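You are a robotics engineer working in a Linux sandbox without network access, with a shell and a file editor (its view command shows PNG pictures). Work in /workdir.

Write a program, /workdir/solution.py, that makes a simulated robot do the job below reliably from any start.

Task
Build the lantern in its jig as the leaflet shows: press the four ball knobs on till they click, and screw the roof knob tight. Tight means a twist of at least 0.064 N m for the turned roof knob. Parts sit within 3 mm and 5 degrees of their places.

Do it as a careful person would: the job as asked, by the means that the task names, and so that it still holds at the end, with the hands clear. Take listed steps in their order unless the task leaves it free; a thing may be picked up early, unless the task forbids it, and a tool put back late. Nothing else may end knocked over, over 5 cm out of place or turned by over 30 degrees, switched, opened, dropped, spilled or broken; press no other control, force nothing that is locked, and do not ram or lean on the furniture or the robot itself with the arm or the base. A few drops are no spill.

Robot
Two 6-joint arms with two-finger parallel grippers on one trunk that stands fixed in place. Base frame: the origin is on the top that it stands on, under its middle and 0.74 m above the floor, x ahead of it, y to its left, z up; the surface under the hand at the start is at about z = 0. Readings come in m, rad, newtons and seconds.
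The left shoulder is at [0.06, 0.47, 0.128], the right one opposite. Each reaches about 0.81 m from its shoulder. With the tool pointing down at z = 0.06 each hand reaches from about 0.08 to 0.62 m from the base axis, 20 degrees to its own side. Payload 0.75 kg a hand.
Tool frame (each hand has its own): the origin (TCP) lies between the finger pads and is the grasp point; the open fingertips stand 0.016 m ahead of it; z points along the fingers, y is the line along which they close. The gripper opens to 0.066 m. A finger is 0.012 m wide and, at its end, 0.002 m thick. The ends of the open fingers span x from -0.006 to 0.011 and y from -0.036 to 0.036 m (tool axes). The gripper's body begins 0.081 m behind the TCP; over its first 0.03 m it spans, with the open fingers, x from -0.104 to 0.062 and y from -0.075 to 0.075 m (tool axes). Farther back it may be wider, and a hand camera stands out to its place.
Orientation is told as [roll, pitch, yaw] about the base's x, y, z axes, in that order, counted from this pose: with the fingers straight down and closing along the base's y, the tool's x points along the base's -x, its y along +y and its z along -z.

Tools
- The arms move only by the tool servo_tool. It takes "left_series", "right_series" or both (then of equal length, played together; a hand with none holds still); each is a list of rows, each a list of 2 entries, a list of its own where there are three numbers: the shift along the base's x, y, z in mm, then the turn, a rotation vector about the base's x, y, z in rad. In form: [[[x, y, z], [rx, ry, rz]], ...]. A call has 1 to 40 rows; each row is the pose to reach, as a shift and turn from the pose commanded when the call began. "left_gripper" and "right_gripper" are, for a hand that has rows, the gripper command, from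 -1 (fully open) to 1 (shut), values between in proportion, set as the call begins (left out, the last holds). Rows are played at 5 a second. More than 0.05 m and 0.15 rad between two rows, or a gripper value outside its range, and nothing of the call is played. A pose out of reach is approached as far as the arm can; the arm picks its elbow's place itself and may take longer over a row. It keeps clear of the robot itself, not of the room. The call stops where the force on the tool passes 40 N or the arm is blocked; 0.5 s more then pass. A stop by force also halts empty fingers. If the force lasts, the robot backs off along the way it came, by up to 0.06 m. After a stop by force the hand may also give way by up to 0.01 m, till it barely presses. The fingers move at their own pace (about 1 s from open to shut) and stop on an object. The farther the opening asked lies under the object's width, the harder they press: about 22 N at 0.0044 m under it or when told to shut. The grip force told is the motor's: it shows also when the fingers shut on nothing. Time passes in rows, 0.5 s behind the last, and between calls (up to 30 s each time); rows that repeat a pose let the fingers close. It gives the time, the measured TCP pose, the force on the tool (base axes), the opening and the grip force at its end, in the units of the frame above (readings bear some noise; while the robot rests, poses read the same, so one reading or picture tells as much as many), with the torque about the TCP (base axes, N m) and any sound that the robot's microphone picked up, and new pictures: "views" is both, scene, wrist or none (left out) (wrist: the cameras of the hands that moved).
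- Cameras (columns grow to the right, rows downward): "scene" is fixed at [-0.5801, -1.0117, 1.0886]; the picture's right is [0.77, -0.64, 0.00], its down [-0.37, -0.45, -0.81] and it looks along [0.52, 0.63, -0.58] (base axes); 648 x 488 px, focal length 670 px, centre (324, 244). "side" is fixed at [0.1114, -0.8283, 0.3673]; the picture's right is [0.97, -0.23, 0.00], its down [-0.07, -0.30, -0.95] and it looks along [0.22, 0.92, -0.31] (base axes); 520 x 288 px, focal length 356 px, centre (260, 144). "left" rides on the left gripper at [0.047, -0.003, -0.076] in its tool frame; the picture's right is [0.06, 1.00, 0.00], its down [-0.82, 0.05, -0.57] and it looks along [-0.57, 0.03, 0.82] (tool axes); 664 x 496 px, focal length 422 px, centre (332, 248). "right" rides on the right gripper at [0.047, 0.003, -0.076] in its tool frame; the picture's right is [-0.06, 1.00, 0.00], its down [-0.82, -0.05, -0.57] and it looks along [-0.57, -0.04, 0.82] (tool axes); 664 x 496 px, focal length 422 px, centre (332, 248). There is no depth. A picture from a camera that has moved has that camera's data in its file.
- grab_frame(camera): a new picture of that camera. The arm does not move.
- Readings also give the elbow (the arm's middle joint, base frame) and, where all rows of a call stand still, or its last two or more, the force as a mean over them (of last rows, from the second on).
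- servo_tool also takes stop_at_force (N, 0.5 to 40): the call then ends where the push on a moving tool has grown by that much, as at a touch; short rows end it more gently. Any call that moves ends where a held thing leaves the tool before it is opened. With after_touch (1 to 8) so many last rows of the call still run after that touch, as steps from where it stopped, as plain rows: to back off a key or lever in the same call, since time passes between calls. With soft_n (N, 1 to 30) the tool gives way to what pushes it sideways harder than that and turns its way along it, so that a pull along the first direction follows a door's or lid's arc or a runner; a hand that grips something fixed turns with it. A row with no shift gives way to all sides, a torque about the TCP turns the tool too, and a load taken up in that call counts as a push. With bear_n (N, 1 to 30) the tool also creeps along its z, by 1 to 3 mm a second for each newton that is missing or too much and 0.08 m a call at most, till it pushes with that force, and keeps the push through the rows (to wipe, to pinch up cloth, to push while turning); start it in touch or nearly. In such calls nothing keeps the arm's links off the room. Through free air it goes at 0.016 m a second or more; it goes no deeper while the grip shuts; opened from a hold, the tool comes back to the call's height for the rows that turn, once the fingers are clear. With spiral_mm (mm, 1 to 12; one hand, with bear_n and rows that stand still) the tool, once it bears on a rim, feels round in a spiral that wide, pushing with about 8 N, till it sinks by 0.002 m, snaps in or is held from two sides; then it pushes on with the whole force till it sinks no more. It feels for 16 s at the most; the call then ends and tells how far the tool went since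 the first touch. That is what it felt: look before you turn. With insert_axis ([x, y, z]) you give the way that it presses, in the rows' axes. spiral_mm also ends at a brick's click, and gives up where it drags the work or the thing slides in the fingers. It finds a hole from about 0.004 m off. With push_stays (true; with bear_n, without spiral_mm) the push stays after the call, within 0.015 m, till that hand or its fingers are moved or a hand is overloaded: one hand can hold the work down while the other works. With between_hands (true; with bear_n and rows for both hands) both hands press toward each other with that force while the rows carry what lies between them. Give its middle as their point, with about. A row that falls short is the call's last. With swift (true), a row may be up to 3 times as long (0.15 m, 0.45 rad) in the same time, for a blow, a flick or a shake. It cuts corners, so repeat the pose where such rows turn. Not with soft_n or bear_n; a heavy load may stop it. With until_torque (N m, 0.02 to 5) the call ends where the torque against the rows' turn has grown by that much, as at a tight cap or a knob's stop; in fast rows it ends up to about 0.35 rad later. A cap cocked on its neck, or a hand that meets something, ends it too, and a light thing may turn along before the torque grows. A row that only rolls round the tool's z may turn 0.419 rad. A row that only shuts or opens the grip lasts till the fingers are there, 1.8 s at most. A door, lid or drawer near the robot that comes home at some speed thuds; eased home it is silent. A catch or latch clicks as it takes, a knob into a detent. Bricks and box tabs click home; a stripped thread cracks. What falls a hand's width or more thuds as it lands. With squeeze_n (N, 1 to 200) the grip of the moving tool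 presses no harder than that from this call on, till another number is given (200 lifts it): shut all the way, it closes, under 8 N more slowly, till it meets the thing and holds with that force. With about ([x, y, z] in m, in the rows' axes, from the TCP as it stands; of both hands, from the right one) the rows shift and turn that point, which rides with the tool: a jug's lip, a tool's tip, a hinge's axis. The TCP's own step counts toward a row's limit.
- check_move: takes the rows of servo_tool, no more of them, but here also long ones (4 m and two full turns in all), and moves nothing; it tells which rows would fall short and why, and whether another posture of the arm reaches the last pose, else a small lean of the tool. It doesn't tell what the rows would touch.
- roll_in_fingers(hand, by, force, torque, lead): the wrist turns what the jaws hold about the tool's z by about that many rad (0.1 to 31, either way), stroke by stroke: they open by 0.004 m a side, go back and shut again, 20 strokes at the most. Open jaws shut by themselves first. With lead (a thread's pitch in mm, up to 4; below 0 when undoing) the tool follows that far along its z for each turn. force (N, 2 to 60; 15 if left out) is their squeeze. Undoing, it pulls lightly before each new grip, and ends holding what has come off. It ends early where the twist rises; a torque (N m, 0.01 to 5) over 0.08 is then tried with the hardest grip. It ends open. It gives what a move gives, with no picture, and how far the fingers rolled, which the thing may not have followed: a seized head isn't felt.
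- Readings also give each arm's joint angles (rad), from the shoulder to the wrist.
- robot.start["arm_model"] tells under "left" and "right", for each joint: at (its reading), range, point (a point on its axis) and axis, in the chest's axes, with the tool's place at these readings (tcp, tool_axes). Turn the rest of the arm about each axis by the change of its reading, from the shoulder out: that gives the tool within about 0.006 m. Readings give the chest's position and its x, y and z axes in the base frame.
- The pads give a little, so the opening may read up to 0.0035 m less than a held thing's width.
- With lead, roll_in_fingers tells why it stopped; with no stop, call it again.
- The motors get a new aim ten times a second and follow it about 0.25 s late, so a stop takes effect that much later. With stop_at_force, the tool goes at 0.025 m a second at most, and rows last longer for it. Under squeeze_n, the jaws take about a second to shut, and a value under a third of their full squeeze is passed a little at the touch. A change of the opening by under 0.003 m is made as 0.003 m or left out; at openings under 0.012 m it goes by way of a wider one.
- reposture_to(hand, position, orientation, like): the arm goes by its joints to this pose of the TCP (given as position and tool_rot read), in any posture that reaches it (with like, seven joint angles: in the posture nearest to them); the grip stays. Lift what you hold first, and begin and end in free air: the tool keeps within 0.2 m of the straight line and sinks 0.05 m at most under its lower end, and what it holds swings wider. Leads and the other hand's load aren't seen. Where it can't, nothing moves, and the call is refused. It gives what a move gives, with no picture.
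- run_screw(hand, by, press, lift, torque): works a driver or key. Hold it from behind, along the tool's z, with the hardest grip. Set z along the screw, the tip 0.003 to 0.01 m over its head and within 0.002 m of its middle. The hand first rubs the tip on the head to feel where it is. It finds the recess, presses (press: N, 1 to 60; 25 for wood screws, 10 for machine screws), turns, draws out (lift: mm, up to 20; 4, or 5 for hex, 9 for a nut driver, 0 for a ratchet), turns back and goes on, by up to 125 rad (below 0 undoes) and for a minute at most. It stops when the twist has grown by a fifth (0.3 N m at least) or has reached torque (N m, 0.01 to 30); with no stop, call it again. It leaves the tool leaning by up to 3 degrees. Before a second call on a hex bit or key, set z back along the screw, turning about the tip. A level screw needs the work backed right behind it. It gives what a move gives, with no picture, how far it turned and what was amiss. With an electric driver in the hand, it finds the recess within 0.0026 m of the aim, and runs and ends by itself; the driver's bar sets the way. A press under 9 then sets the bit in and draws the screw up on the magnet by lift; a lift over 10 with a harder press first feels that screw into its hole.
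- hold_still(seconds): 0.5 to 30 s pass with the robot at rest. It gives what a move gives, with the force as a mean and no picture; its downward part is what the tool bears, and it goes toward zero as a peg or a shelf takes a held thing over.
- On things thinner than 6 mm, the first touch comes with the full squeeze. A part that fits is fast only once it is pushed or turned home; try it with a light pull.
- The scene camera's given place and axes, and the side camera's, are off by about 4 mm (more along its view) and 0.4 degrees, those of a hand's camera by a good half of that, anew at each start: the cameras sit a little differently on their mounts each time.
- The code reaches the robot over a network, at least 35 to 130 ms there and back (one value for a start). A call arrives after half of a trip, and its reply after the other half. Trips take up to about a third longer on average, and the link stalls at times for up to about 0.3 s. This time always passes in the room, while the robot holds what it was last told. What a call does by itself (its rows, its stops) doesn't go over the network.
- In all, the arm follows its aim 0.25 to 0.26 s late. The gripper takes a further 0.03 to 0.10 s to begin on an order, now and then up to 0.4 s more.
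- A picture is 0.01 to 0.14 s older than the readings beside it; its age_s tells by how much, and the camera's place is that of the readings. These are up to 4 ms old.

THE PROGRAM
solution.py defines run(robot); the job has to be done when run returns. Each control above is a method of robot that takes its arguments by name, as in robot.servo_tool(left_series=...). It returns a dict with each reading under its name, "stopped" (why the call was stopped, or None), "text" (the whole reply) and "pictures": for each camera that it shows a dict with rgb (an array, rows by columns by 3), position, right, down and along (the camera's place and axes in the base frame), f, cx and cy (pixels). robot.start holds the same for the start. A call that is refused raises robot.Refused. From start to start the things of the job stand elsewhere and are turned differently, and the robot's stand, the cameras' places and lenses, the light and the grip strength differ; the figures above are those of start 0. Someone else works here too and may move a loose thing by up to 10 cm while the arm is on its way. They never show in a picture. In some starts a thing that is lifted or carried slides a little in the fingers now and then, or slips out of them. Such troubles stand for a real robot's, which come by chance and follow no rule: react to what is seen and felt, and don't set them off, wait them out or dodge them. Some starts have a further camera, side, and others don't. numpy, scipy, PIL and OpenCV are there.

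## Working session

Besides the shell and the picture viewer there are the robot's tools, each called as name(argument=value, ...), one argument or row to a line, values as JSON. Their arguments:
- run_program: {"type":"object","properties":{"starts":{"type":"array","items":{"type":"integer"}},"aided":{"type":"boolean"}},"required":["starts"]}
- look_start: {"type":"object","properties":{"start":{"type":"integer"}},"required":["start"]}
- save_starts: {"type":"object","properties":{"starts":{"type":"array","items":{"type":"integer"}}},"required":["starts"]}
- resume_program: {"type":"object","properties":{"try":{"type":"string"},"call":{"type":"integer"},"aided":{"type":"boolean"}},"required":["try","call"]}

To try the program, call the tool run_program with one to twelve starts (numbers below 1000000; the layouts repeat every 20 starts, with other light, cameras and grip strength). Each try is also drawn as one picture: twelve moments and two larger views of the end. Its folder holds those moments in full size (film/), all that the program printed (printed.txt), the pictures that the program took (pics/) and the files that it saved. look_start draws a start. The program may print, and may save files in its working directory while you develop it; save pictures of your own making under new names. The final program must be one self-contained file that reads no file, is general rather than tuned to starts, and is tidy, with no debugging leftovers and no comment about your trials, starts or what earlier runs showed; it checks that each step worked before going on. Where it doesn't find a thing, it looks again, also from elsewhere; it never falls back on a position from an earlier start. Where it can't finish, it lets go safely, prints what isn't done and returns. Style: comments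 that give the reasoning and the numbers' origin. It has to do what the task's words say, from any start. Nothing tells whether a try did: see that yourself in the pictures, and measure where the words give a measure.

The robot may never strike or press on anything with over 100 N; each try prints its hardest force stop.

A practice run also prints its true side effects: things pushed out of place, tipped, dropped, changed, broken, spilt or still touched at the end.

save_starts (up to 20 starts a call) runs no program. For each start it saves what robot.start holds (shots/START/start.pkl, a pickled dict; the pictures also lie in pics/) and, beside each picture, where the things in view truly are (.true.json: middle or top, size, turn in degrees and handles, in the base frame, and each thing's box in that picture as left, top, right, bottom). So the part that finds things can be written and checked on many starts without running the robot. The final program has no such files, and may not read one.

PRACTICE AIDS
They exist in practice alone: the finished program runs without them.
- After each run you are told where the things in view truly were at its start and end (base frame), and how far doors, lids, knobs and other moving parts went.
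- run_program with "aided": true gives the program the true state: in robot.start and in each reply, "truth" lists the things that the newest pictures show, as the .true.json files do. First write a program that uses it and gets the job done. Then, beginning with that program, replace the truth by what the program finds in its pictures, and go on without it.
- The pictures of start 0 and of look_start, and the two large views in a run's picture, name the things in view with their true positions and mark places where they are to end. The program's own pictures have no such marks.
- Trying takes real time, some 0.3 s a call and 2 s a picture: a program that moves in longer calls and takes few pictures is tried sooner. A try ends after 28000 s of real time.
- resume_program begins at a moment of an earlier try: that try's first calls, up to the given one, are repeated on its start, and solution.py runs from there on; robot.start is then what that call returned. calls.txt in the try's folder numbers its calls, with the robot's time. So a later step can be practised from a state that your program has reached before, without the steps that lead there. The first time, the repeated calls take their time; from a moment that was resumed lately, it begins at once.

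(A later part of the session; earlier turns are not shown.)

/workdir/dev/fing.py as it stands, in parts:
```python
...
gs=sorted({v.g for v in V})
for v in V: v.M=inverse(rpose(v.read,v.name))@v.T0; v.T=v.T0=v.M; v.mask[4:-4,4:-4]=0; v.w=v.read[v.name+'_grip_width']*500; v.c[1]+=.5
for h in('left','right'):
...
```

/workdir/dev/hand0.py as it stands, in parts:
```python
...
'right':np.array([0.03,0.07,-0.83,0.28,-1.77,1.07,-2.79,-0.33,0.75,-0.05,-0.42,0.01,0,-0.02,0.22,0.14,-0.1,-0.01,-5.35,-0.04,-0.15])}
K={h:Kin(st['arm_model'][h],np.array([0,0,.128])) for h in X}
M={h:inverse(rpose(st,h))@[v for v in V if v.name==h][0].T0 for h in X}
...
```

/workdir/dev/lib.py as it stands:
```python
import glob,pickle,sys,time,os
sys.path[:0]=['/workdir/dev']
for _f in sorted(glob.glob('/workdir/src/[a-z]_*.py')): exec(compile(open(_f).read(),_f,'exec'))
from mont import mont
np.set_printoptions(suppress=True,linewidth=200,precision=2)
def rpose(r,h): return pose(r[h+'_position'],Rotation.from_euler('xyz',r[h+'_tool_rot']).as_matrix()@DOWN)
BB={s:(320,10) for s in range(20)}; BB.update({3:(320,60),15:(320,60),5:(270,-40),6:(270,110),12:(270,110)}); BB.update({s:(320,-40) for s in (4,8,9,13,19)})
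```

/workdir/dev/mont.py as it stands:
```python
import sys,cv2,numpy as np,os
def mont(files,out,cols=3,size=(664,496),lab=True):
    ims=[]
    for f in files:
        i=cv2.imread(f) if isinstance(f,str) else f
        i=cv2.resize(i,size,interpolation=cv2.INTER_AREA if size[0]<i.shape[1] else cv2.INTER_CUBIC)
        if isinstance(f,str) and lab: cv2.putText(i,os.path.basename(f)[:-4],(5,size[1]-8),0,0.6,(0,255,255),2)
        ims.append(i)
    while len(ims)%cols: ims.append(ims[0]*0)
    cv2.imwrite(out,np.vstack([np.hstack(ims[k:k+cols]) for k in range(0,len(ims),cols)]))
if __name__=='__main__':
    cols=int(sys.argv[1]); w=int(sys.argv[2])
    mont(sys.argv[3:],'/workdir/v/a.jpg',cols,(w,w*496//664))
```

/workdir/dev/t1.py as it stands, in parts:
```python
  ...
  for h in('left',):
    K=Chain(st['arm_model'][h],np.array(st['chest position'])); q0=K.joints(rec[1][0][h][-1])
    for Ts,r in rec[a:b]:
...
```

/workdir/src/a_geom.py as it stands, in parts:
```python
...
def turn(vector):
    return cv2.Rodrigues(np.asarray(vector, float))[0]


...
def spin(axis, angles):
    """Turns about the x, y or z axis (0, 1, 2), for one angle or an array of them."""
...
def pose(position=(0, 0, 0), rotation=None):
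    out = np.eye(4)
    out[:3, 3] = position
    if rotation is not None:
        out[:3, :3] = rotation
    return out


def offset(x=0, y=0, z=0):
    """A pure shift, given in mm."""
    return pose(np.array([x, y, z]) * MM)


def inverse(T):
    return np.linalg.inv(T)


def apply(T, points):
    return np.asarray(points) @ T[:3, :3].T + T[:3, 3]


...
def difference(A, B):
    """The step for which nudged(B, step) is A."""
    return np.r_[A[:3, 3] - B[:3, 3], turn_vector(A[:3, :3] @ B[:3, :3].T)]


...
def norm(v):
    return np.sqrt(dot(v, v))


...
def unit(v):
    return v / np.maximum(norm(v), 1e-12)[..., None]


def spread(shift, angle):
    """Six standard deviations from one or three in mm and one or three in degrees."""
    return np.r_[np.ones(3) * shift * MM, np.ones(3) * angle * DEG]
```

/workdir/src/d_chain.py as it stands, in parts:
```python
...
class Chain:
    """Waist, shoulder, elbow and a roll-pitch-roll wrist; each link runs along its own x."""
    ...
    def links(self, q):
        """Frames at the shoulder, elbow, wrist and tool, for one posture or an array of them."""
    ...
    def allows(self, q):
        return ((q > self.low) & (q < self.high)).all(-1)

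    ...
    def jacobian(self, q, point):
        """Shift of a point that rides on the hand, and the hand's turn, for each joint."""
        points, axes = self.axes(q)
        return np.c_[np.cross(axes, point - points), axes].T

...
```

```bash
cd /workdir; cat > src/b_shapes.py <<'E'


# ---------------------------------------------------------------- shapes

def rectangle(hx, hy, z, at=(0, 0)):
    return np.c_[CORNERS * (hx, hy) + at, np.full(4, z)]


def circle(radius, z, at=(0, 0), count=12):
    angles = (np.arange(count) + 0.5) * 2 * np.pi / count
    return np.c_[at[0] + radius * np.cos(angles), at[1] + radius * np.sin(angles), np.full(count, z)]


def edge_points(points, along, one, other, dark):
    """Rows of: a point on an edge, the edge's direction, a vector across each of the two faces
    that meet there, and whether those faces are darker than what lies beyond the edge."""
    return np.stack(np.broadcast_arrays(points, unit(along), one, other, float(dark)), 1)


class Shape:
    """Edges to look for, convex solids that hide things, and boxes to steer clear of.
    The methods that build it take mm."""

    def __init__(self, dark=False, spacing=5):
        self.dark, self.spacing = dark, spacing
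        self.edges = np.zeros((0, 5, 3))
        self.planes, self.starts = np.zeros((0, 4)), []
        self.corners, self.boxes = np.zeros((0, 3)), np.zeros((0, 2, 3))
        self.cylinders, self.spheres = [], []

    def line(self, a, b, one, other=None, dark=None):
        a, b, one = np.array([a, b, one], float) * MM
        count = max(2, round(norm(b - a) / MM / self.spacing))
        points = np.linspace(a, b, count + 2)[1:-1]
        self.edges = np.r_[self.edges, edge_points(
            points, b - a, one, one if other is None else other * MM, self.dark if dark is None else dark)]

    def ring(self, radius, z, at=(0, 0), dark=False):
        points = circle(radius, z, at, int(8 + radius)) * MM
        inward = np.r_[at, z] * MM - points
        self.edges = np.r_[self.edges, edge_points(points, np.cross(EZ, inward), inward, inward, dark)]

    def rim(self, corners, dark=True):
        """The outline of a hole."""
        for a, b in zip(corners, np.roll(corners, 1, 0)):
            self.line(a, b, 2 * corners.mean(0) - a - b, dark=dark)

    def walls(self, low, high, bottom=True, top=True):
        """The edges of a block between two rectangles."""
        for i in range(4):
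            self.line(low[i - 1], high[i - 1], low[i] - low[i - 1], low[i - 2] - low[i - 1])
            for here, there, wanted in (low, high, bottom), (high, low, top):
                if wanted:
                    self.line(here[i - 1], here[i], here[i - 2] - here[i - 1], there[i] - here[i])

    def solid(self, corners, grow=-0.25, box=True):
        """It is shrunk a little, so that it does not hide its own edges."""
        corners = np.asarray(corners) * MM
        planes = np.unique(ConvexHull(corners).equations.round(7) + 0.0, axis=0)
        self.starts.append(len(self.planes))
        self.planes = np.r_[self.planes, planes - [0, 0, 0, grow * MM]]
        self.corners = np.r_[self.corners, corners]
        self.centre = (self.corners.min(0) + self.corners.max(0)) / 2
        self.radius = norm(self.corners - self.centre).max()
        if box:
            self.box(corners / MM)

    def box(self, corners):
        low, high = corners.min(0) * MM, corners.max(0) * MM
        self.boxes = np.r_[self.boxes, [[(low + high) / 2, (high - low) / 2]]]

    def block(self, hx, hy, z0, z1, at=(0, 0), bottom=True, edges=True, box=True):
        low, high = rectangle(hx, hy, z0, at), rectangle(hx, hy, z1, at)
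        self.solid(np.r_[low, high], box=box)
        if edges:
            self.walls(low, high, bottom)

    def cylinder(self, radius, z0, z1):
        self.solid(np.r_[circle(radius, z0), circle(radius, z1)])
        self.cylinders.append(np.array([radius, z0, z1]) * MM)

    def sphere(self, radius, z, floor):
        slices = np.linspace(np.arcsin((floor - z) / radius), 1.3, 5)
        self.solid(np.vstack([circle(radius * np.cos(a), z + radius * np.sin(a)) for a in slices]))
        self.spheres.append(np.array([radius, z, floor]) * MM)

    def edges_from(self, eye):
        """The fixed edges, and the outlines of round parts as they appear from there."""
        out = [self.edges]
        for radius, z0, z1 in self.cylinders:
            if norm(eye[:2]) > 2 * radius:
                heights = np.linspace(z0, z1, int(6 + (z1 - z0) / (6 * MM)))[1:-1, None] * EZ
                for side in -1, 1:
                    outward = turn(side * np.arccos(radius / norm(eye[:2])) * EZ) @ unit(eye * (1, 1, 0))
                    inward = -radius * outward
                    out.append(edge_points(heights - inward, EZ, inward, inward, False))
        for radius, z, floor in self.spheres:
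            ray = eye - z * EZ
            near = radius / norm(ray)
            across = np.linalg.svd(ray[None])[2][1:]
            inward = -radius * (circle(np.sqrt(max(1 - near**2, 0)), 0, count=36)[:, :2] @ across
                                + near * unit(ray))
            rows = edge_points(z * EZ - inward, np.cross(ray, inward), inward, inward, False)
            out.append(rows[rows[:, 0, 2] > floor])
        return np.concatenate(out)

    def hides(self, eye, points):
        rays = points - eye
        reach = np.clip(rays @ (self.centre - eye) / dot(rays, rays), 0, 1)
        hidden = norm(eye + reach[:, None] * rays - self.centre) < self.radius
        if hidden.any():
            slope = rays[hidden] @ self.planes[:, :3].T + 1e-12
            crossing = -(self.planes @ np.r_[eye, 1]) / slope
            enter = np.maximum.reduceat(np.where(slope < 0, crossing, 0), self.starts, axis=1)
            leave = np.minimum.reduceat(np.where(slope > 0, crossing, 1), self.starts, axis=1)
            hidden[hidden] = (enter < leave).any(1)
        return hidden


# The kit's dimensions, measured by fitting these models to pictures from the hand cameras.
# Bevels make most edges appear about 0.15 mm inside the round figure.
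PITCH = 56              # from the lantern's axis to each post, along x and along y
BASE_TOP = 26
POST_LENGTH = 120
FRAME_THICKNESS = 10
RACK_PLACES = (-93, -31, 31, 93)


def jig_shape():
    shape = Shape()
    shape.block(89, 89, 0, 4, bottom=False)
    shape.block(74.85, 74.85, 4, 25.2, edges=False)
    shape.walls(rectangle(74.85, 74.85, 4), rectangle(74.85, 74.85, 25.85), bottom=False)
    shape.ring(25.2, 25.85, dark=True)
    for a, b in CORNERS:
        shape.rim(rectangle(6.45, 6.45, 25.15, (a * PITCH, b * PITCH)))
        shape.block(*(6.5, 30)[::b], 4, 12.8, (a * 82.4, 0)[::b], bottom=False)
        shape.ring(3.25, 13.1, (a * 82.4, b * 18))
        shape.ring(3.25, 13.1, (a * 18, b * 82.4))
    return shape


def rack_shape(hx, hy, top):
    shape = Shape(spacing=6)
    shape.block(hx, hy, 0, top)
    for x in -62, 62:
        shape.ring(3.25, top + 0.3, (x, 0))
    return shape


def post_shape(tenon=6.0):
    """Origin at the shoulder over the tenon."""
    half, groove, core = 10.85, 2.67, 6.06
    shape = Shape(spacing=9)
    shape.box(np.array([(-half, -half, 0), (half, half, POST_LENGTH)]))
    shape.block(core, core, 0, POST_LENGTH, edges=False, box=False)
    up = POST_LENGTH * EZ
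    for a, b in CORNERS:
        lip = (half - groove) / 2
        shape.block(lip, lip, 0, POST_LENGTH, (a * (half - lip), b * (half - lip)), edges=False, box=False)
        corner = np.array([a, b, 0]) * half
        shape.line(corner, corner + up, -2 * lip * a * EX, -2 * lip * b * EY)
        for out, side in (a * EX, b * EY), (b * EY, a * EX):
            mouth = half * out + groove * side
            shape.line(mouth, mouth + up, -2 * groove * side, dark=True)
            shape.line(mouth + up, mouth + up - (half - core) * out, -2 * groove * side, dark=True)
            for end, back in (0 * up, up), (up, -up):
                for start in mouth, corner:
                    shape.line(start + end, (mouth + corner) / 2 + end, -2 * lip * out, back)
    shape.cylinder(4, POST_LENGTH, POST_LENGTH + 19)
    shape.ring(3.9, POST_LENGTH + 19.2)
    shape.spacing = 3
    shape.block(tenon, tenon, -13.5, 0, edges=False)
    shape.walls(rectangle(tenon, tenon, -13.7), rectangle(tenon, tenon, 0), top=False)
    return shape


def panel_shape():
    """Origin in the middle of the lower edge; the panel lies in its xz plane."""
    shape = Shape(dark=True)
    low, high = rectangle(49.15, 1.9, 0), rectangle(49.15, 1.9, 118)
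    shape.solid(np.r_[low, high])
    shape.walls(low, high)
    return shape


def frame_shape():
    shape = Shape()
    shape.walls(rectangle(74.8, 74.8, 0.1), rectangle(74.8, 74.8, 9.9))
    shape.rim(rectangle(40.1, 40.1, 9.9), dark=False)
    for a, b in CORNERS:
        shape.block(*(17.3, 74.8)[::b], 0, 10, (a * 57.5, 0)[::b], edges=False)
        shape.ring(4.65, 9.9, (a * PITCH, b * PITCH), dark=True)
    return shape


def ball_shape(r=11.0, z=9.0):
    shape = Shape()
    shape.sphere(r, z, 0)
    return shape


def candle_shape(r=24.0, h=65.5):
    shape = Shape()
    shape.cylinder(r, 0, h)
    shape.ring(r, 0.5)
    shape.ring(r - 0.3, h)
    return shape


def roof_shape(half=46.0, lip=5.0, eaves=7.0, neck=15.0, ridge=40.0, top=60.0, stud=2.8):
    shape = Shape(spacing=4)
    shape.block(39, 39, 0, lip, edges=False, box=False)
    low, high = rectangle(half, half, eaves), rectangle(neck, neck, ridge)
    shape.solid(np.r_[rectangle(half, half, lip), low, high], box=False)
    shape.walls(low, high, bottom=False)
    shape.rim(low, dark=False)
    for share in np.arange(4) / 4:
        shape.box(np.r_[(low + share * (high - low)) * (1, 1, 0), low + (share + 0.25) * (high - low)])
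    shape.block(neck, neck, ridge, top, bottom=False)
    shape.cylinder(stud, top, 69)
    return shape


def knob_shape(collar=14.0, high=11.0, r=12.0, z=31.0):
    shape = Shape()
    shape.cylinder(collar, 0, high)
    shape.ring(collar, 0.3)
    shape.ring(collar, high)
    shape.solid(np.r_[circle(collar, high), circle(6, high + 5)], box=False)
    shape.solid(np.r_[circle(6, high), circle(6, z)], box=False)
    shape.sphere(r, z, z - 9)
    return shape


def leaflet_shape(half=202.0, back=149.0, high=280.0):
    """A board that leans back on a prop; origin in the middle of its foot."""
    shape = Shape(spacing=12)
    face = np.array([(0, -half, 2), (0, half, 2), (back, half, high), (back, -half, high)])
    shape.rim(face, dark=False)
    shape.solid(np.r_[face, face * (1, 1, 0)], box=False)
    for share in np.arange(10) / 10:
        shape.box(np.array([(share * back, -half, 0), (back + 40, half, (share + 0.1) * high)]))
    return shape


# One finger in the tool frame, with its gripping face at y = 0: sections at the tip, the widest
# place and the root, as (x from, x to, y from, y to, z).
FINGER = np.array([(-1.8, 8.05, 0, 2.1, 16), (-23.7, 22, 6.1, 27.6, -45), (-17, 17, 6.1, 28, -70)])


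def finger_shape(side):
    """With the three edges that stand against the background in the hand's own camera."""
    shape = Shape(dark=True, spacing=1.5)
    mirror = np.array([1, side, 1])
    shape.solid([np.array([s[i], s[j], s[4]]) * mirror for s in FINGER for i in (0, 1) for j in (2, 3)],
                grow=1.2)
    for a, b, inward in (((-1.8, 0, 16), (8.05, 0, 16), EY), ((-1.8, 0, 16), (-18.35, 4.58, -30), EY),
                         ((8.05, 2.1, 16), (13.4, 12.96, -10), -EX)):
        shape.line(a * mirror, b * mirror, 3 * inward * mirror)
    return shape
E
cat > src/c_vision.py <<'E'


# ---------------------------------------------------------------- what is where

class Belief:
    """Everything that is only roughly known, as one Gaussian: the arms' errors, the cameras'
    mounts and the pose of every thing. Each picture updates all of it together, so whatever two
    cameras both see ties their arms to each other."""

    def __init__(self):
        self.x, self.P = np.zeros(0), np.zeros((0, 0))

    def add(self, sigma):
        slot = slice(len(self.x), len(self.x) + len(sigma))
        self.x, self.P = np.pad(self.x, (0, len(sigma))), np.pad(self.P, (0, len(sigma)))
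        self.fade(slot, 0, sigma)
        return slot

    def fade(self, slot, keep, sigma):
        self.x[slot] *= keep
        self.P[slot] *= keep
        self.P[:, slot] *= keep
        self.P[slot, slot] += np.diag(np.square(sigma))


class Body:
    """A thing or a camera. It stands in the room or rides on an arm, and its error is a small
    shift and turn of the frame `pivot`."""

    def __init__(self, belief, name, shape, T, sigma, arm=None):
        self.belief, self.name, self.shape = belief, name, shape
        self.slot = belief.add(sigma)
        self.put(T, sigma, arm)

    def put(self, T, sigma, arm=None, pivot=None):
        """Poses are in the tool frame if an arm is given."""
        self.arm = arm
        self.pivot = T if pivot is None else pivot
        self.rest = inverse(self.pivot) @ T
        self.belief.fade(self.slot, 0, sigma)

    def loosen(self, sigma):
        self.belief.fade(self.slot, 1, sigma)

    @property
    def local(self):
        error = self.belief.x[self.slot]
        return self.pivot @ pose(error[:3], turn(error[3:])) @ self.rest

    @property
    def T(self):
        return self.arm.T @ self.local if self.arm else self.local

    @property
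    def middle(self):
        return apply(self.T, self.shape.centre)

    @property
    def doubt(self):
        sigma = np.sqrt(np.abs(self.belief.P.diagonal()[self.slot]))
        return max(sigma[:3].max(), sigma[3:].max() * self.shape.radius)

    def motion(self):
        """How each unknown moves the body: the shift of the room's origin, and the turn."""
        out = self.arm.motion() if self.arm else np.zeros((6, len(self.belief.x)))
        frame = self.T @ inverse(self.rest)
        axes = frame[:3, :3]
        out[:, self.slot] = np.block([[axes, np.cross(frame[:3, 3], axes.T).T], [0 * axes, axes]])
        return out


def camera_pose(picture):
    u, _, v = np.linalg.svd(np.c_[picture["right"], picture["down"], picture["along"]])
    return pose(picture["position"], u @ v)


class View:
    """One picture. T is its camera's pose as last estimated."""

    def __init__(self, picture, camera):
        self.camera, self.T, self.rgb, self.f = camera, camera.T, picture["rgb"], picture["f"]
        self.centre = np.array([picture["cx"] - 0.5, picture["cy"]])
        self.smooth = cv2.GaussianBlur(self.rgb.astype(np.float32), (0, 0), 0.7)
        self.grain = np.median(norm(np.diff(self.smooth[::8], axis=1)))

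    def project(self, points):
        local = (points - self.T[:3, 3]) @ self.T[:3, :3]
        return self.centre + self.f * local[..., :2] / np.maximum(local[..., 2:], 1e-4)

    def rays(self, pixels):
        flat = (np.asarray(pixels) - self.centre) / self.f
        return flat @ self.T[:3, :2].T + self.T[:3, 2]

    def inside(self, pixels, border=4):
        return ((pixels > border) & (pixels < np.array(self.rgb.shape[1::-1]) - 1 - border)).all(-1)

    def slopes(self, points, pixels):
        """Pixels gained along the picture's two axes for each metre that a point moves."""
        right, down, along = self.T[:3, :3].T
        flat = (pixels - self.centre) / self.f
        scale = self.f / np.maximum((points - self.T[:3, 3]) @ along, 1e-4)
        return (np.array([right, down]) - flat[:, :, None] * along) * scale[:, None, None]

    def colours(self, pixels):
        grid = pixels.astype(np.float32)
        return cv2.remap(self.smooth, grid, None, cv2.INTER_CUBIC, borderMode=cv2.BORDER_REPLICATE)

    def crossings(self, pixels, normals, dark, reach):
        """The strongest edges that cross each pixel's normal within reach: their distances along
        it, and strengths from 0 to 1. An edge that runs another way, or is dark on the wrong
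        side, does not count."""
        steps = np.arange(-reach - 1, reach + 1.1, 0.5)
        line = pixels[:, None] + steps[:, None] * normals[:, None]
        along = (normals[:, ::-1] * (1.5, -1.5))[:, None]
        before, on, after = (self.colours(line + k * along) for k in (-1, 0, 1))
        mean = (before + on + after) / 3
        change = mean[:, 2:] - mean[:, :-2]
        size = norm(change) * (change.sum(-1) * dark[:, None] <= 0)
        a, b, c = size[:, :-2], size[:, 1:-1], size[:, 2:]
        clean = np.maximum(b - 0.4 * norm(after - before)[:, 2:-2] - self.grain, 0)
        strength = ((b > a) & (b >= c)) * clean**2 / (clean**2 + (3.5 + self.grain)**2)
        places = steps[2:-2] + np.clip(0.25 * (a - c) / np.minimum(a - 2 * b + c, -1e-6), -0.5, 0.5)
        best = np.argsort(-strength, axis=1)[:, :min(5, 1 + reach // 3)]
        return np.take_along_axis(places, best, 1), np.take_along_axis(strength, best, 1)


class Outline:
    """The points on one body's edges that one picture should show."""

    def __init__(self, view, body, hidden):
        self.view, self.body = view, body
        view.T, T = view.camera.T, body.T
        edges = body.shape.edges_from(apply(inverse(T), view.T[:3, 3]))
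        points = apply(T, edges[:, 0])
        pixels = view.project(points)
        along, one, other = np.einsum("nij,nkj->kni", view.slopes(points, pixels), edges[:, 1:4] @ T[:3, :3].T)
        normals = unit(along[:, ::-1] * (1, -1))
        one, other = dot(one, normals), dot(other, normals)
        # Where both faces lie on one side, the edge is part of the silhouette. An edge between two
        # visible faces shows only if both are a few pixels wide.
        outer = one * other >= 0
        wide = np.where(outer, np.maximum(abs(one), abs(other)) > 1.2, np.minimum(abs(one), abs(other)) > 2.5)
        keep = view.inside(pixels) & wide & (norm(along) * norm(points - view.T[:3, 3]) > 0.2 * view.f)
        if keep.any():
            keep[keep] = ~hidden(view.T[:3, 3], points[keep], view.camera.arm, body)
        self.points, self.normals = edges[keep, 0], normals[keep]
        self.dark = (edges[:, 4, 0] * outer * np.sign(one + other))[keep]

    def __len__(self):
        return len(self.points)

    def predict(self):
        """Sets where the points should lie, and how far each goes along its normal when the body
        moves against the camera (`lever`), which the unknowns do by `motion`."""
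        self.view.T = self.view.camera.T
        points = apply(self.body.T, self.points)
        self.pixels = self.view.project(points)
        slope = np.einsum("nij,ni->nj", self.view.slopes(points, self.pixels), self.normals)
        self.lever = np.c_[slope, np.cross(points, slope)]
        self.motion = self.body.motion() - self.view.camera.motion()

    def scan(self, reach):
        self.places, self.strengths = self.view.crossings(self.pixels, self.normals, self.dark, reach)

    def choose(self, expected=0.0):
        merit = self.strengths * np.exp(-0.125 * (self.places.T - expected).T**2)
        best = np.arange(len(self)), merit.argmax(1)
        self.found = self.pixels + self.places[best][:, None] * self.normals
        self.trust = self.strengths[best] * (abs(self.places[best] - expected) < 3.5)

    @property
    def misses(self):
        return dot(self.found - self.pixels, self.normals)

    @property
    def hits(self):
        return np.sum(np.minimum(2 * self.trust, 1) * np.exp(-0.5 * (self.misses / 0.8)**2))


def agreement(outlines):
    """The share of the expected edge points at which the pictures do show an edge."""
    return sum(o.hits for o in outlines) / max(sum(map(len, outlines)), 1)


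def best_shift(modes, places, strengths, random):
    """How far each edge point has moved, as the mixture of `modes` that puts most of them on
    edges. Parallel edges make many false optima, so it is refined from many random mixtures,
    while the tolerance narrows and the worse ones drop out."""
    some = slice(None, None, 1 + len(modes) // 350)
    M, places, strengths = (a[some].astype(np.float32) for a in (modes, places, strengths))
    size = np.percentile(norm(M), 80)
    mixes = 1.3 * random.standard_normal((int(np.clip(12 * size**2, 20, 1200)), M.shape[1]))
    mixes[0] = 0
    for tolerance in np.r_[np.geomspace(np.clip(size / 3, 1.5, 7), 0.8, 9), 0.8].astype(np.float32):
        moved = mixes.astype(np.float32) @ M.T
        gaps = places.T[:, None] - moved
        merit = strengths.T[:, None] / (1 + (gaps / tolerance)**2 / 3)**3
        weight = merit.max(0)
        order = np.argsort(dot(mixes, mixes) - 3 * weight.sum(1))[:np.clip(len(mixes) * 2 // 3, 6, 120)]
        merit, gaps, weight = merit[:, order], gaps[:, order], weight[order] / tolerance**2
        aim = moved[order] + (merit**2 * gaps).sum(0) / ((merit**2).sum(0) + 1e-20)
        normal = (M.T * weight[:, None]) @ M + 0.5 * np.eye(M.shape[1])
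        mixes = np.linalg.solve(normal, ((weight * aim) @ M)[..., None])[..., 0]
    return modes @ mixes[0]


class Fit:
    """One update of the belief from pictures that were taken together."""
    PIXEL_ERROR = 0.7       # about three times the scatter, because neighbouring points err alike

    def __init__(self, belief, hidden):
        self.belief, self.hidden = belief, hidden
        self.x, self.P = belief.x.copy(), belief.P.copy()
        self.outlines = []
        self.random = np.random.default_rng(0)

    def undo(self):
        self.belief.x, self.belief.P = self.x.copy(), self.P.copy()

    def trace(self, pairs):
        outlines = [o for o in (Outline(view, body, self.hidden) for view, body in pairs) if len(o) > 3]
        for outline in outlines:
            outline.predict()
        return outlines

    def solve(self, outlines, tolerance, fresh=()):
        """One Gauss-Newton step of the Kalman update; points that miss by much count little."""
        belief = self.belief
        information, pull = np.zeros_like(self.P), np.zeros_like(self.x)
        for o in outlines:
            weight = o.trust / self.PIXEL_ERROR**2 / (1 if o in fresh else 1 + (o.misses / tolerance)**2)**2
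            information += o.motion.T @ (o.lever.T * weight @ o.lever) @ o.motion
            pull += o.motion.T @ (o.lever.T @ (weight * o.misses))
        P = np.linalg.solve(np.eye(len(pull)) + self.P @ information, self.P)
        belief.x, belief.P = self.x + P @ (pull + information @ (belief.x - self.x)), (P + P.T) / 2
        for outline in outlines:
            outline.predict()

    def add(self, pairs, least):
        """Finds these bodies in these views, as far away as the belief allows. Keeps the result
        if its agreement is at least `least`. Returns the outlines either way."""
        before = self.belief.x, self.belief.P
        new = self.trace(pairs)
        if sum(map(len, new)) < 10:
            return []
        # The ways in which the unknowns can move the points, each as large as it is likely.
        motion = np.vstack([o.motion for o in new])
        variances, axes = np.linalg.eigh(motion @ self.belief.P @ motion.T)
        roots = np.split(axes * np.sqrt(np.maximum(variances, 0)), len(new))
        modes = np.vstack([o.lever @ root for o, root in zip(new, roots)])
        modes = modes @ np.linalg.eigh(modes.T @ modes)[1][:, -8:]
        reach = int(np.clip(3 + 3 * np.percentile(norm(modes), 80), 4, 70))
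        for outline in new:
            outline.scan(reach)
        shift = best_shift(modes, np.vstack([o.places for o in new]),
                           np.vstack([o.strengths for o in new]), self.random)
        for outline, expected in zip(new, np.split(shift, np.cumsum([len(o) for o in new]))):
            outline.choose(expected)
        self.solve(self.outlines + new, 1.0, fresh=new)
        if abs(shift).max() > 3:
            new = self.trace(pairs)
        for tolerance in (3.0, 1.5, 1.0) if reach > 8 else (1.2,):
            for outline in new:
                outline.scan(3)
                outline.choose()
            self.solve(self.outlines + new, tolerance)
        if agreement(new) >= least:
            self.outlines += [o for o in new if agreement([o]) > 0.6 * least]
            self.solve(self.outlines, 0.8)
        else:
            self.belief.x, self.belief.P = before
            for outline in self.outlines:
                outline.predict()
        for view, _ in pairs:
            view.T = view.camera.T
        return new
E
```

```text
(no output)
```

```bash
cd /workdir; cat > src/e_arm.py <<'E'


# ---------------------------------------------------------------- one arm

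OPEN = 66 * MM
# Joint stiffness (N m/rad) and the half width of the band (rad) in which friction holds a joint
# against its motor, from stepping each joint to and fro.
STIFFNESS = np.array([43, 265, 227, 78, 37, 10.4])
BAND = np.array([4.5, 10, 7.5, 4.5, 4.5, 4.5]) * 1e-3
# What the calibration leaves unexplained in a new posture: six joint angles and a shift.
SLACK = np.r_[np.array([0.08, 0.08, 0.08, 0.25, 0.25, 0.25]) * DEG, np.full(3, 0.3 * MM)]


def finger_spheres():
    out, z = [], FINGER[0, 4] - 1
    while z > FINGER[-1, 4] + 8:
        x0, x1, y0, y1 = (np.interp(-z, -FINGER[:, 4], FINGER[:, k]) for k in range(4))
        radius = (y1 - y0) / 2
        out += [(x, y0 + radius, z, radius) for x in np.linspace(x0 + 0.8 * radius, x1 - 0.8 * radius, 3)]
        z -= max(1.2 * radius, 3)
    return np.array(out) * MM


# Spheres (x, y, z, radius) that fill a finger, and the rest of the hand: the fingers' rail, the
# camera, the motor, the housing opposite the camera, and the wrist.
FINGER_SPHERES = finger_spheres()
HAND_SPHERES = MM * np.array(
    [(x, y, -85, 16) for x in (-9, 9) for y in np.linspace(-63, 63, 8)]
    + [(49, 0, -79, 14), (32, 0, -87, 12), (-14, 0, -113, 29), (-52, 0, -115, 20)]
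    + [(x, y, z, 22) for x, z in ((-97, -108), (-76, -117)) for y in (-8, 8)]
    + [(0, 0, z, 38) for z in (-140, -170, -200)])


def moved(T, spheres):
    """Spheres carried by one pose or by an array of poses."""
    centres = spheres[:, :3] @ np.swapaxes(T[..., :3, :3], -1, -2) + T[..., None, :3, 3]
    return np.concatenate([centres, np.broadcast_to(spheres[:, 3:], centres.shape[:-1] + (1,))], -1)


def both_fingers(width):
    one = FINGER_SPHERES + (0, width / 2, 0, 0)
    return np.r_[one, one * (1, -1, 1, 1)]


class Arm:
    """Keeps three things apart: what the arm is told, what its motors read, and where it is."""

    def __init__(self, name, start, belief):
        self.name, self.belief = name, belief
        self.chain = Chain(start["arm_model"][name], start["chest position"])
        self.reading = self.reading_in(start)
        self.held = None
        # Between motor and hand: each joint's zero, its bending under weight, and the foot's place.
        self.errors = belief.add(np.r_[np.full(6, 1.5 * DEG), np.array([0, 0.15, 0.2, 0.8, 0.8, 1]) * DEG,
                                       np.full(3, 5 * MM)])
        self.slack = belief.add(SLACK)
        self.posture = self.posture_seen = self.chain.joints(self.reading)
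        self.weight = self.chain.weight(self.posture)
        self.cache = None, None, None
        mount = inverse(self.reading) @ camera_pose(start["pictures"][name])
        self.camera = Body(belief, name, None, mount, spread(2.5, 0.25), self)
        self.fingers = [Body(belief, "finger", finger_shape(side), pose(), spread(0, 0), self) for side in (1, -1)]
        # Between command and motor: the commanded pose is never told, so it is tracked from the
        # rows. Its error (tool axes) and each joint's sag per N m are learnt from every move.
        self.sag = -0.55 / STIFFNESS
        self.command = self.chain.tool(self.posture + self.sag * self.weight)
        self.lag_doubt = np.diag(np.r_[spread(2, 0.4), 0.2 / STIFFNESS]**2)
        self.read(start)

    def reading_in(self, reply):
        angles = Rotation.from_euler("xyz", reply[self.name + "_tool_rot"])
        return pose(reply[self.name + "_position"], angles.as_matrix() @ DOWN)

    def read(self, reply):
        self.reading = self.reading_in(reply)
        self.posture = self.chain.joints(self.reading)
        self.weight = self.weight_at(self.posture)
        self.width = reply[self.name + "_grip_width"]
        for finger, side in zip(self.fingers, (1, -1)):
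            finger.pivot = pose(side * EY * self.width / 2)

    def load_at(self, q):
        if self.held is None:
            return np.zeros(6)
        middle = apply(self.chain.tool(q) @ self.held.local, self.held.shape.centre)
        return -9.81 * self.held.mass * self.chain.jacobian(q, middle)[2]

    def weight_at(self, q):
        return self.chain.weight(q) + self.load_at(q)

    def bend(self, weight):
        errors = self.belief.x[self.errors]
        return errors[:6] + errors[6:12] * weight + self.belief.x[self.slack][:6]

    @property
    def foot(self):
        return pose(self.belief.x[self.errors][12:] + self.belief.x[self.slack][6:])

    @property
    def q(self):
        """The true joint angles."""
        return self.posture + self.bend(self.weight)

    @property
    def T(self):
        """The true tool pose."""
        q, foot = self.q, self.foot
        key = q.tobytes() + foot.tobytes()
        if key != self.cache[0]:
            self.cache = key, foot @ self.chain.tool(q), self.chain.jacobian(q, -foot[:3, 3])
        return self.cache[1]

    def tool(self, q):
        return self.foot @ self.chain.tool(q)

    def joints(self, T):
        return self.chain.joints(inverse(self.foot) @ T)

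    def motion(self):
        self.T
        joints, out = self.cache[2], np.zeros((6, len(self.belief.x)))
        out[:, self.errors] = np.c_[joints, joints * self.weight, np.eye(6, 3)]
        out[:, self.slack] = np.c_[joints, np.eye(6, 3)]
        return out

    def forget_slack(self):
        """The unexplained error is new after a long move and nearly the same after a short one."""
        keep = 0.99 * np.exp(-(norm(self.posture - self.posture_seen) / 0.4)**2)
        self.belief.fade(self.slack, keep, SLACK * np.sqrt(1 - keep**2))
        self.posture_seen = self.posture

    def spheres(self, q):
        """Hand, forearm and upper arm, without the fingers."""
        shoulder, elbow, _, tool = (self.foot @ T for T in self.chain.links(q))
        link = np.array([(x, 0, 0, 0.038) for x in np.linspace(0, 0.26, 7)])
        return np.concatenate([moved(tool, HAND_SPHERES), moved(elbow, link), moved(shoulder, link[3:])], -2)

    def rest_for(self, q):
        """The joint command that leaves friction unloaded when the true angles are q."""
        own, load = self.chain.weight(q), self.load_at(q)
        return q - self.bend(own + load) + self.sag * own - load / STIFFNESS

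    def learn_lag(self, heading):
        """After a free move that ended in this direction of the joints."""
        axes = np.kron(np.eye(2), self.reading[:3, :3])
        own = self.chain.weight(self.posture)
        H = np.c_[-np.linalg.solve(self.chain.jacobian(self.posture, self.reading[:3, 3]), axes), np.diag(own)]
        surprise = self.chain.joints(self.command) - self.rest_for(self.q) - 0.6 * BAND * heading
        gain = self.lag_doubt @ H.T @ np.linalg.inv(H @ self.lag_doubt @ H.T + np.diag((0.8 * BAND)**2))
        step = gain @ surprise
        self.lag_doubt -= gain @ H @ self.lag_doubt
        self.lag_doubt[:6, :6] += np.diag(spread(0.1, 0.02)**2)
        self.command = self.command @ pose(step[:3], turn(step[3:6]))
        self.sag += step[6:]
        return surprise

    def lose_command(self):
        """A call that was stopped leaves the command somewhere near the hand."""
        self.command = self.chain.tool(self.rest_for(self.q))
        self.lag_doubt[:6, :6] += np.diag(spread(8, 1.5)**2)
E
cat > src/f_world.py <<'E'


# ---------------------------------------------------------------- the bench

class Part(Body):
    def __init__(self, belief, name, shape, mass, T=None, sigma=spread(0, 0)):
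        super().__init__(belief, name, shape, pose() if T is None else T, sigma)
        self.mass = mass
        self.found = T is not None
        self.firm = self.found          # in a rack or built in, so nobody pushes it about


def block_body(belief, name, position, *blocks):
    shape = Shape()
    for block in blocks:
        shape.block(*block, edges=False)
    return Body(belief, name, shape, pose(position), spread(0, 0))


class World:
    def __init__(self, start):
        belief = self.belief = Belief()
        self.arms = [Arm(name, start, belief) for name in ("left", "right")]
        self.cameras = {arm.name: arm.camera for arm in self.arms}
        for name, picture in start["pictures"].items():
            if name not in self.cameras:
                self.cameras[name] = Body(belief, name, None, camera_pose(picture), spread((4, 4, 7), 0.4))

        # The jig, both racks and the frame's rest are screwed to the bench as one station. It is
        # first laid out about the origin; find_station() moves it, and pictures refine each piece.
        level, racked = spread((0.7, 0.7, 0.1), (0, 0, 0.2)), spread((0.7, 0.7, 0.2), 0.3)
        self.jig = Body(belief, "jig", jig_shape(), pose(), spread(0, (0, 0, 0.5)))
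        self.racks = [Body(belief, "post rack", rack_shape(118, 20, 19.5), offset(20, 155), level),
                      Body(belief, "panel rack", rack_shape(112, 58, 21.5), offset(20, 275), level)]
        post, panel, ball = post_shape(), panel_shape(), ball_shape()
        # Masses in kg, from the volume and the usual density of wood, wax and tin.
        self.posts = [Part(belief, "post", post, 0.03, offset(20 + x, 155, 20), racked) for x in RACK_PLACES]
        self.panels = [Part(belief, "panel", panel, 0.02, offset(20 + x, 275, 5) @ spin(2, 90 * DEG), racked)
                       for x in RACK_PLACES]
        self.frame = Part(belief, "frame", frame_shape(), 0.1, offset(-20, -200, 12), racked)
        self.candle = Part(belief, "candle", candle_shape(), 0.08)
        self.balls = [Part(belief, "ball knob", ball, 0.004) for _ in range(4)]
        self.roof = Part(belief, "roof", roof_shape(), 0.06)
        self.knob = Part(belief, "roof knob", knob_shape(), 0.012)
        self.parts = [self.candle, *self.posts, *self.panels, self.frame, *self.balls, self.roof, self.knob]
        self.leaflet = Part(belief, "leaflet", leaflet_shape(), 0)
        # The trunk is a pole that leans back by 0.3 m for each metre of height.
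        self.others = [block_body(belief, "trunk", (0, 0, 0), (46, 32, 0, 35), (32, 46, 0, 35), (30, 30, 35, 100),
                                  *[(30, 22, z, z + 80, (-0.3 * (z - 30), 0)) for z in range(100, 560, 80)])]
        self.others += [block_body(belief, "arm's foot", arm.chain.shoulder * (1, 1, 0), (102, 50, 0, 20),
                                   (50, 102, 0, 20), (78, 78, 0, 20), (62, 62, 20, 80), (48, 48, 80, 150))
                        for arm in self.arms]

    @property
    def bodies(self):
        return [self.jig, *self.racks, *self.others] + [p for p in self.parts + [self.leaflet] if p.found]

    @property
    def landmarks(self):
        return [self.jig, *self.racks] + [p for p in self.parts if p.firm and p.doubt < 1.5 * MM]

    def occluders(self):
        """A function that tells which points are hidden from an eye, as things stand now."""
        solids = self.bodies + [finger for arm in self.arms for finger in arm.fingers]
        spheres = {arm: arm.spheres(arm.q) for arm in self.arms}
        bounds = np.array([np.r_[body.middle, body.shape.radius + 0.02] for body in solids])

        def crossed(eye, points, balls):
            rays, centres = points - eye, balls[:, :3] - eye
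            along, length = rays @ centres.T, dot(rays, rays)[:, None]
            reach = np.clip(along / length, 0, 1)
            return dot(centres, centres) - 2 * reach * along + reach**2 * length < balls[:, 3]**2

        def hidden(eye, points, own_arm, subject):
            out = np.zeros(len(points), bool)
            for arm, balls in spheres.items():
                out |= crossed(eye, points, balls[len(HAND_SPHERES) * (arm is own_arm):]).any(1)
            for body, near in zip(solids, crossed(eye, points, bounds).T):
                near = near & ~out
                if near.any() and not (body is subject and body.name == "finger"):
                    back = inverse(body.T)
                    out[near] = body.shape.hides(apply(back, eye), apply(back, points[near]))
            return out
        return hidden

    def orient(self, pictures):
        """Starts a fit in which each camera is placed by the landmarks that it sees."""
        for arm in self.arms:
            arm.forget_slack()
        fit = Fit(self.belief, self.occluders())
        fit.views = [View(picture, self.cameras[name]) for name, picture in pictures.items()]
        landmarks = self.landmarks
        for view in fit.views:
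            view.marks = fit.add([(view, body) for body in landmarks], 0.5)
        return fit
E
cat >> dev/lib.py <<'E'
def draw(view,outlines,z=1,box=None,text=None):
    im=view.rgb[...,::-1]; o=np.zeros(2)
    if box is not None:
        o=np.array(box[:2],float); im=cv2.warpAffine(im,np.array([[1,0,-o[0]],[0,1,-o[1]]]),tuple(box[2:]))
    im=cv2.resize(im,None,fx=z,fy=z,interpolation=cv2.INTER_CUBIC)
    for l in outlines:
        if l.view is view:
            ok=(abs(l.misses)<1)&(l.trust>.25) if hasattr(l,'found') else np.ones(len(l))
            for p,k in zip(l.pixels,ok): cv2.circle(im,tuple(np.int32(((p-o+.5)*z-.5)*16)),14,(0,255,0) if k else (0,0,255),-1,cv2.LINE_AA,4)
    if text is not None: cv2.putText(im,str(text),(5,18),0,0.55,(0,255,255),2)
    return im
def move_station(W,S):
    for b in [W.jig,*W.racks,*W.posts,*W.panels,W.frame]: b.pivot=S@b.pivot
E
cat > dev/t1.py <<'E'
from lib import *
log=pickle.load(open('runs/003_start0/log.pkl','rb'))
W=World(log[0][2]); move_station(W,offset(320,10)); ims=[]; k=0; VV=[]
for n,a,r in log:
    if 'left_position' in r:
        for arm in W.arms: arm.read(r)
    pics={c:p for c,p in r.get('pictures',{}).items() if c in('left','right')}
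    if not pics: continue
    t=time.time(); T0={c:W.cameras[c].T for c in pics}
    fit=W.orient(pics); t=time.time()-t
    for v in fit.views:
        f=fit.add([(v,b) for b in v.camera.arm.fingers],.5) if k<4 else []
        d=difference(v.T,T0[v.camera.name]); arm=v.camera.arm
        print(k,v.camera.name,'%.2fs'%t,sum(map(len,v.marks)),'%.2f %.2f'%(agreement(v.marks),agreement(f)),d[:3]/MM,d[3:]/DEG,'slack',W.belief.x[arm.slack]/SLACK,'%.1f'%v.grain)
        ims.append(draw(v,v.marks+f,text=k)); k+=1; VV.append((v.T,pics[v.camera.name]))
for arm in W.arms: e=W.belief.x[arm.errors]; print(e[:12]/DEG,e[12:]/MM,W.belief.x[arm.camera.slot]/spread(1,1))
for b in W.landmarks: print(b.name,W.belief.x[b.slot]/spread(1,1))
pickle.dump(VV,open('dev/VV.pkl','wb'))
mont([ims[i] for i in (0,1,2,6,12,17)],'v/a.jpg',3)
E
OMP_NUM_THREADS=1 OPENBLAS_NUM_THREADS=1 python3 dev/t1.py; env | grep -i -E "thread|PYTHON"
```

```text
0 right 0.25s 322 0.90 0.98 [-1.84  4.05 -1.41] [ 1.57 -1.33 -1.09] slack [ 0.01 -0.01 -0.    0.03 -0.16  0.17 -0.04 -0.01 -0.04] 1.3
1 left 0.25s 692 0.87 0.81 [-4.92  5.56  3.66] [-1.61 -1.31 -3.1 ] slack [-0.03 -0.02  0.   -0.05 -0.16  0.26  0.    0.04 -0.04] 0.8
2 left 0.10s 762 0.87 0.93 [-0.99 -0.69  1.32] [-0.02  0.04 -0.03] slack [-0.33 -0.01 -0.14 -0.11  0.06  0.15 -0.07 -0.22  0.13] 0.8
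3 right 0.06s 466 0.87 0.97 [ 0.67 -0.24  0.7 ] [0.12 0.2  0.14] slack [-0.05 -0.19 -0.13  0.3  -0.16 -0.17  0.04 -0.03  0.05] 1.3
4 right 0.05s 273 0.81 0.00 [-0.08 -0.47 -0.12] [ 0.03 -0.03 -0.02] slack [-0.12 -0.18 -0.09  0.19 -0.25 -0.12  0.03 -0.1   0.05] 1.3
5 right 0.04s 153 0.75 0.00 [-0.66  0.03 -0.35] [-0.13 -0.   -0.03] slack [ 0.33 -0.06  0.02  0.08 -0.1   0.15 -0.17  0.    0.04] 1.2
6 right 0.09s 769 0.89 0.00 [ 0.54 -0.11  0.27] [-0.23  0.14  0.03] slack [-0.07  0.12 -0.18  0.01  0.44 -0.01  0.26  0.36  0.19] 1.5
7 right 0.08s 646 0.88 0.00 [ 0.08  0.2  -0.02] [0.09 0.06 0.06] slack [-0.1   0.09 -0.22  0.26  0.31 -0.24  0.3   0.32  0.15] 1.4
8 right 0.08s 537 0.83 0.00 [-0.15  0.22  0.11] [ 0.07 -0.08  0.03] slack [ 0.18 -0.1  -0.18  0.08 -0.   -0.16  0.02  0.16  0.1 ] 1.4
9 right 0.06s 325 0.87 0.00 [-0.75 -0.17  0.13] [ 0.15 -0.16  0.02] slack [ 0.55 -0.33  0.   -0.1  -0.31 -0.02 -0.38 -0.08 -0.02] 1.3
10 right 0.06s 282 0.88 0.00 [-0.06  0.2  -0.04] [-0.07  0.01  0.  ] slack [ 0.49 -0.05 -0.13 -0.16 -0.15 -0.   -0.23  0.21  0.03] 1.3
11 right 0.07s 655 0.90 0.00 [ 0.47 -0.61 -0.01] [-0.2   0.18  0.03] slack [-0.2   0.22  0.1  -0.2   0.43 -0.23  0.18 -0.07 -0.  ] 1.5
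12 right 0.10s 763 0.83 0.00 [-0.07 -0.14  0.65] [-0.08 -0.07  0.11] slack [ 0.18 -0.22 -0.22 -0.36  0.4  -0.3  -0.06  0.05  0.31] 1.5
13 right 0.05s 206 0.95 0.00 [-0.19  0.17 -0.25] [ 0.14 -0.03 -0.12] slack [ 0.12 -0.37  0.18 -0.04 -0.11  0.07 -0.35 -0.22 -0.06] 1.4
14 right 0.04s 38 0.99 0.00 [ 0.05 -0.38 -0.31] [-0.15  0.11 -0.07] slack [-0.19  0.18  0.27 -0.25  0.34  0.26 -0.06 -0.11 -0.09] 1.3
15 right 0.01s 0 0.00 0.00 [0.19 0.32 0.24] [ 0.09 -0.09  0.04] slack [-0.  0.  0. -0.  0.  0. -0. -0. -0.] 1.3
16 right 0.05s 237 0.92 0.00 [ 0.22  0.01 -0.33] [ 0.   -0.03 -0.09] slack [-0.24  0.18  0.22 -0.06 -0.2   0.25  0.04 -0.11 -0.21] 1.3
17 left 0.13s 1220 0.88 0.00 [-0.09 -1.74  0.49] [-0.11 -0.1   0.14] slack [-0.05 -0.09 -0.42 -0.07 -0.21 -0.17  0.03 -0.23  0.26] 0.9
18 left 0.11s 1461 0.89 0.00 [-0.18  0.8  -0.81] [ 0.11  0.17 -0.07] slack [ 0.1   0.28  0.47  0.08  0.18  0.1  -0.1   0.16 -0.3 ] 1.2
19 left 0.06s 655 0.86 0.00 [ 0.36 -0.22  0.54] [-0.17 -0.04 -0.01] slack [ 0.15 -0.06 -0.1  -0.09 -0.15  0.12  0.11  0.01  0.04] 1.2
20 left 0.08s 673 0.88 0.00 [-0.05 -0.28  0.02] [-0.16 -0.    0.04] slack [ 0.12 -0.1  -0.12 -0.24 -0.55 -0.07  0.03  0.03 -0.05] 1.0
21 left 0.09s 456 0.86 0.00 [-0.42  0.08  0.36] [-0.04 -0.04 -0.13] slack [-0.32 -0.33 -0.22 -0.13 -0.46  0.23 -0.12  0.01  0.06] 0.8
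22 left 0.05s 309 0.76 0.00 [-0.24 -0.08 -0.28] [0.06 0.01 0.  ] slack [-0.58 -0.16 -0.14 -0.07 -0.37  0.13 -0.2  -0.06  0.01] 0.7
23 left 0.09s 690 0.87 0.00 [ 0.29 -0.05  0.08] [-0.12 -0.05  0.1 ] slack [-0.21 -0.29 -0.19 -0.05 -0.7  -0.11 -0.14  0.07 -0.04] 0.8
[ 0.08  0.07 -0.46 -0.53 -1.48  3.23  0.   -0.02 -0.04  0.09  0.03 -0.  ] [-6.22  1.65 -2.32] [ 4.96  0.85 -3.9  -0.08  0.09 -0.03]
[ 0.14 -0.24 -0.09  0.35 -1.68  1.25  0.    0.01  0.05  0.24  0.24  0.01] [-4.32 -0.16 -0.2 ] [-0.36  1.58  2.41 -0.45  0.06 -0.12]
jig [-0.   -0.    0.   -0.    0.    0.02]
post rack [0.05 0.16 0.19 0.   0.   0.01]
panel rack [-0.06  0.22  0.12  0.    0.    0.02]
post [-0.02  0.11  0.01 -0.04  0.01 -0.05]
post [ 0.02  0.14  0.05 -0.06 -0.02 -0.01]
post [ 0.07  0.15  0.08 -0.09 -0.06  0.02]
post [ 0.16  0.13  0.09 -0.08 -0.11 -0.19]
panel [ 0.23  0.14 -0.05  0.06 -0.03  0.03]
panel [ 0.33 -0.    0.04 -0.04 -0.03  0.04]
panel [ 0.33 -0.23 -0.27 -0.07 -0.02  0.02]
panel [ 0.43 -0.18 -0.2  -0.08 -0.05  0.03]
frame [ 0.12 -0.03  0.15 -0.05  0.05  0.02]
PYTHONDONTWRITEBYTECODE=1
```

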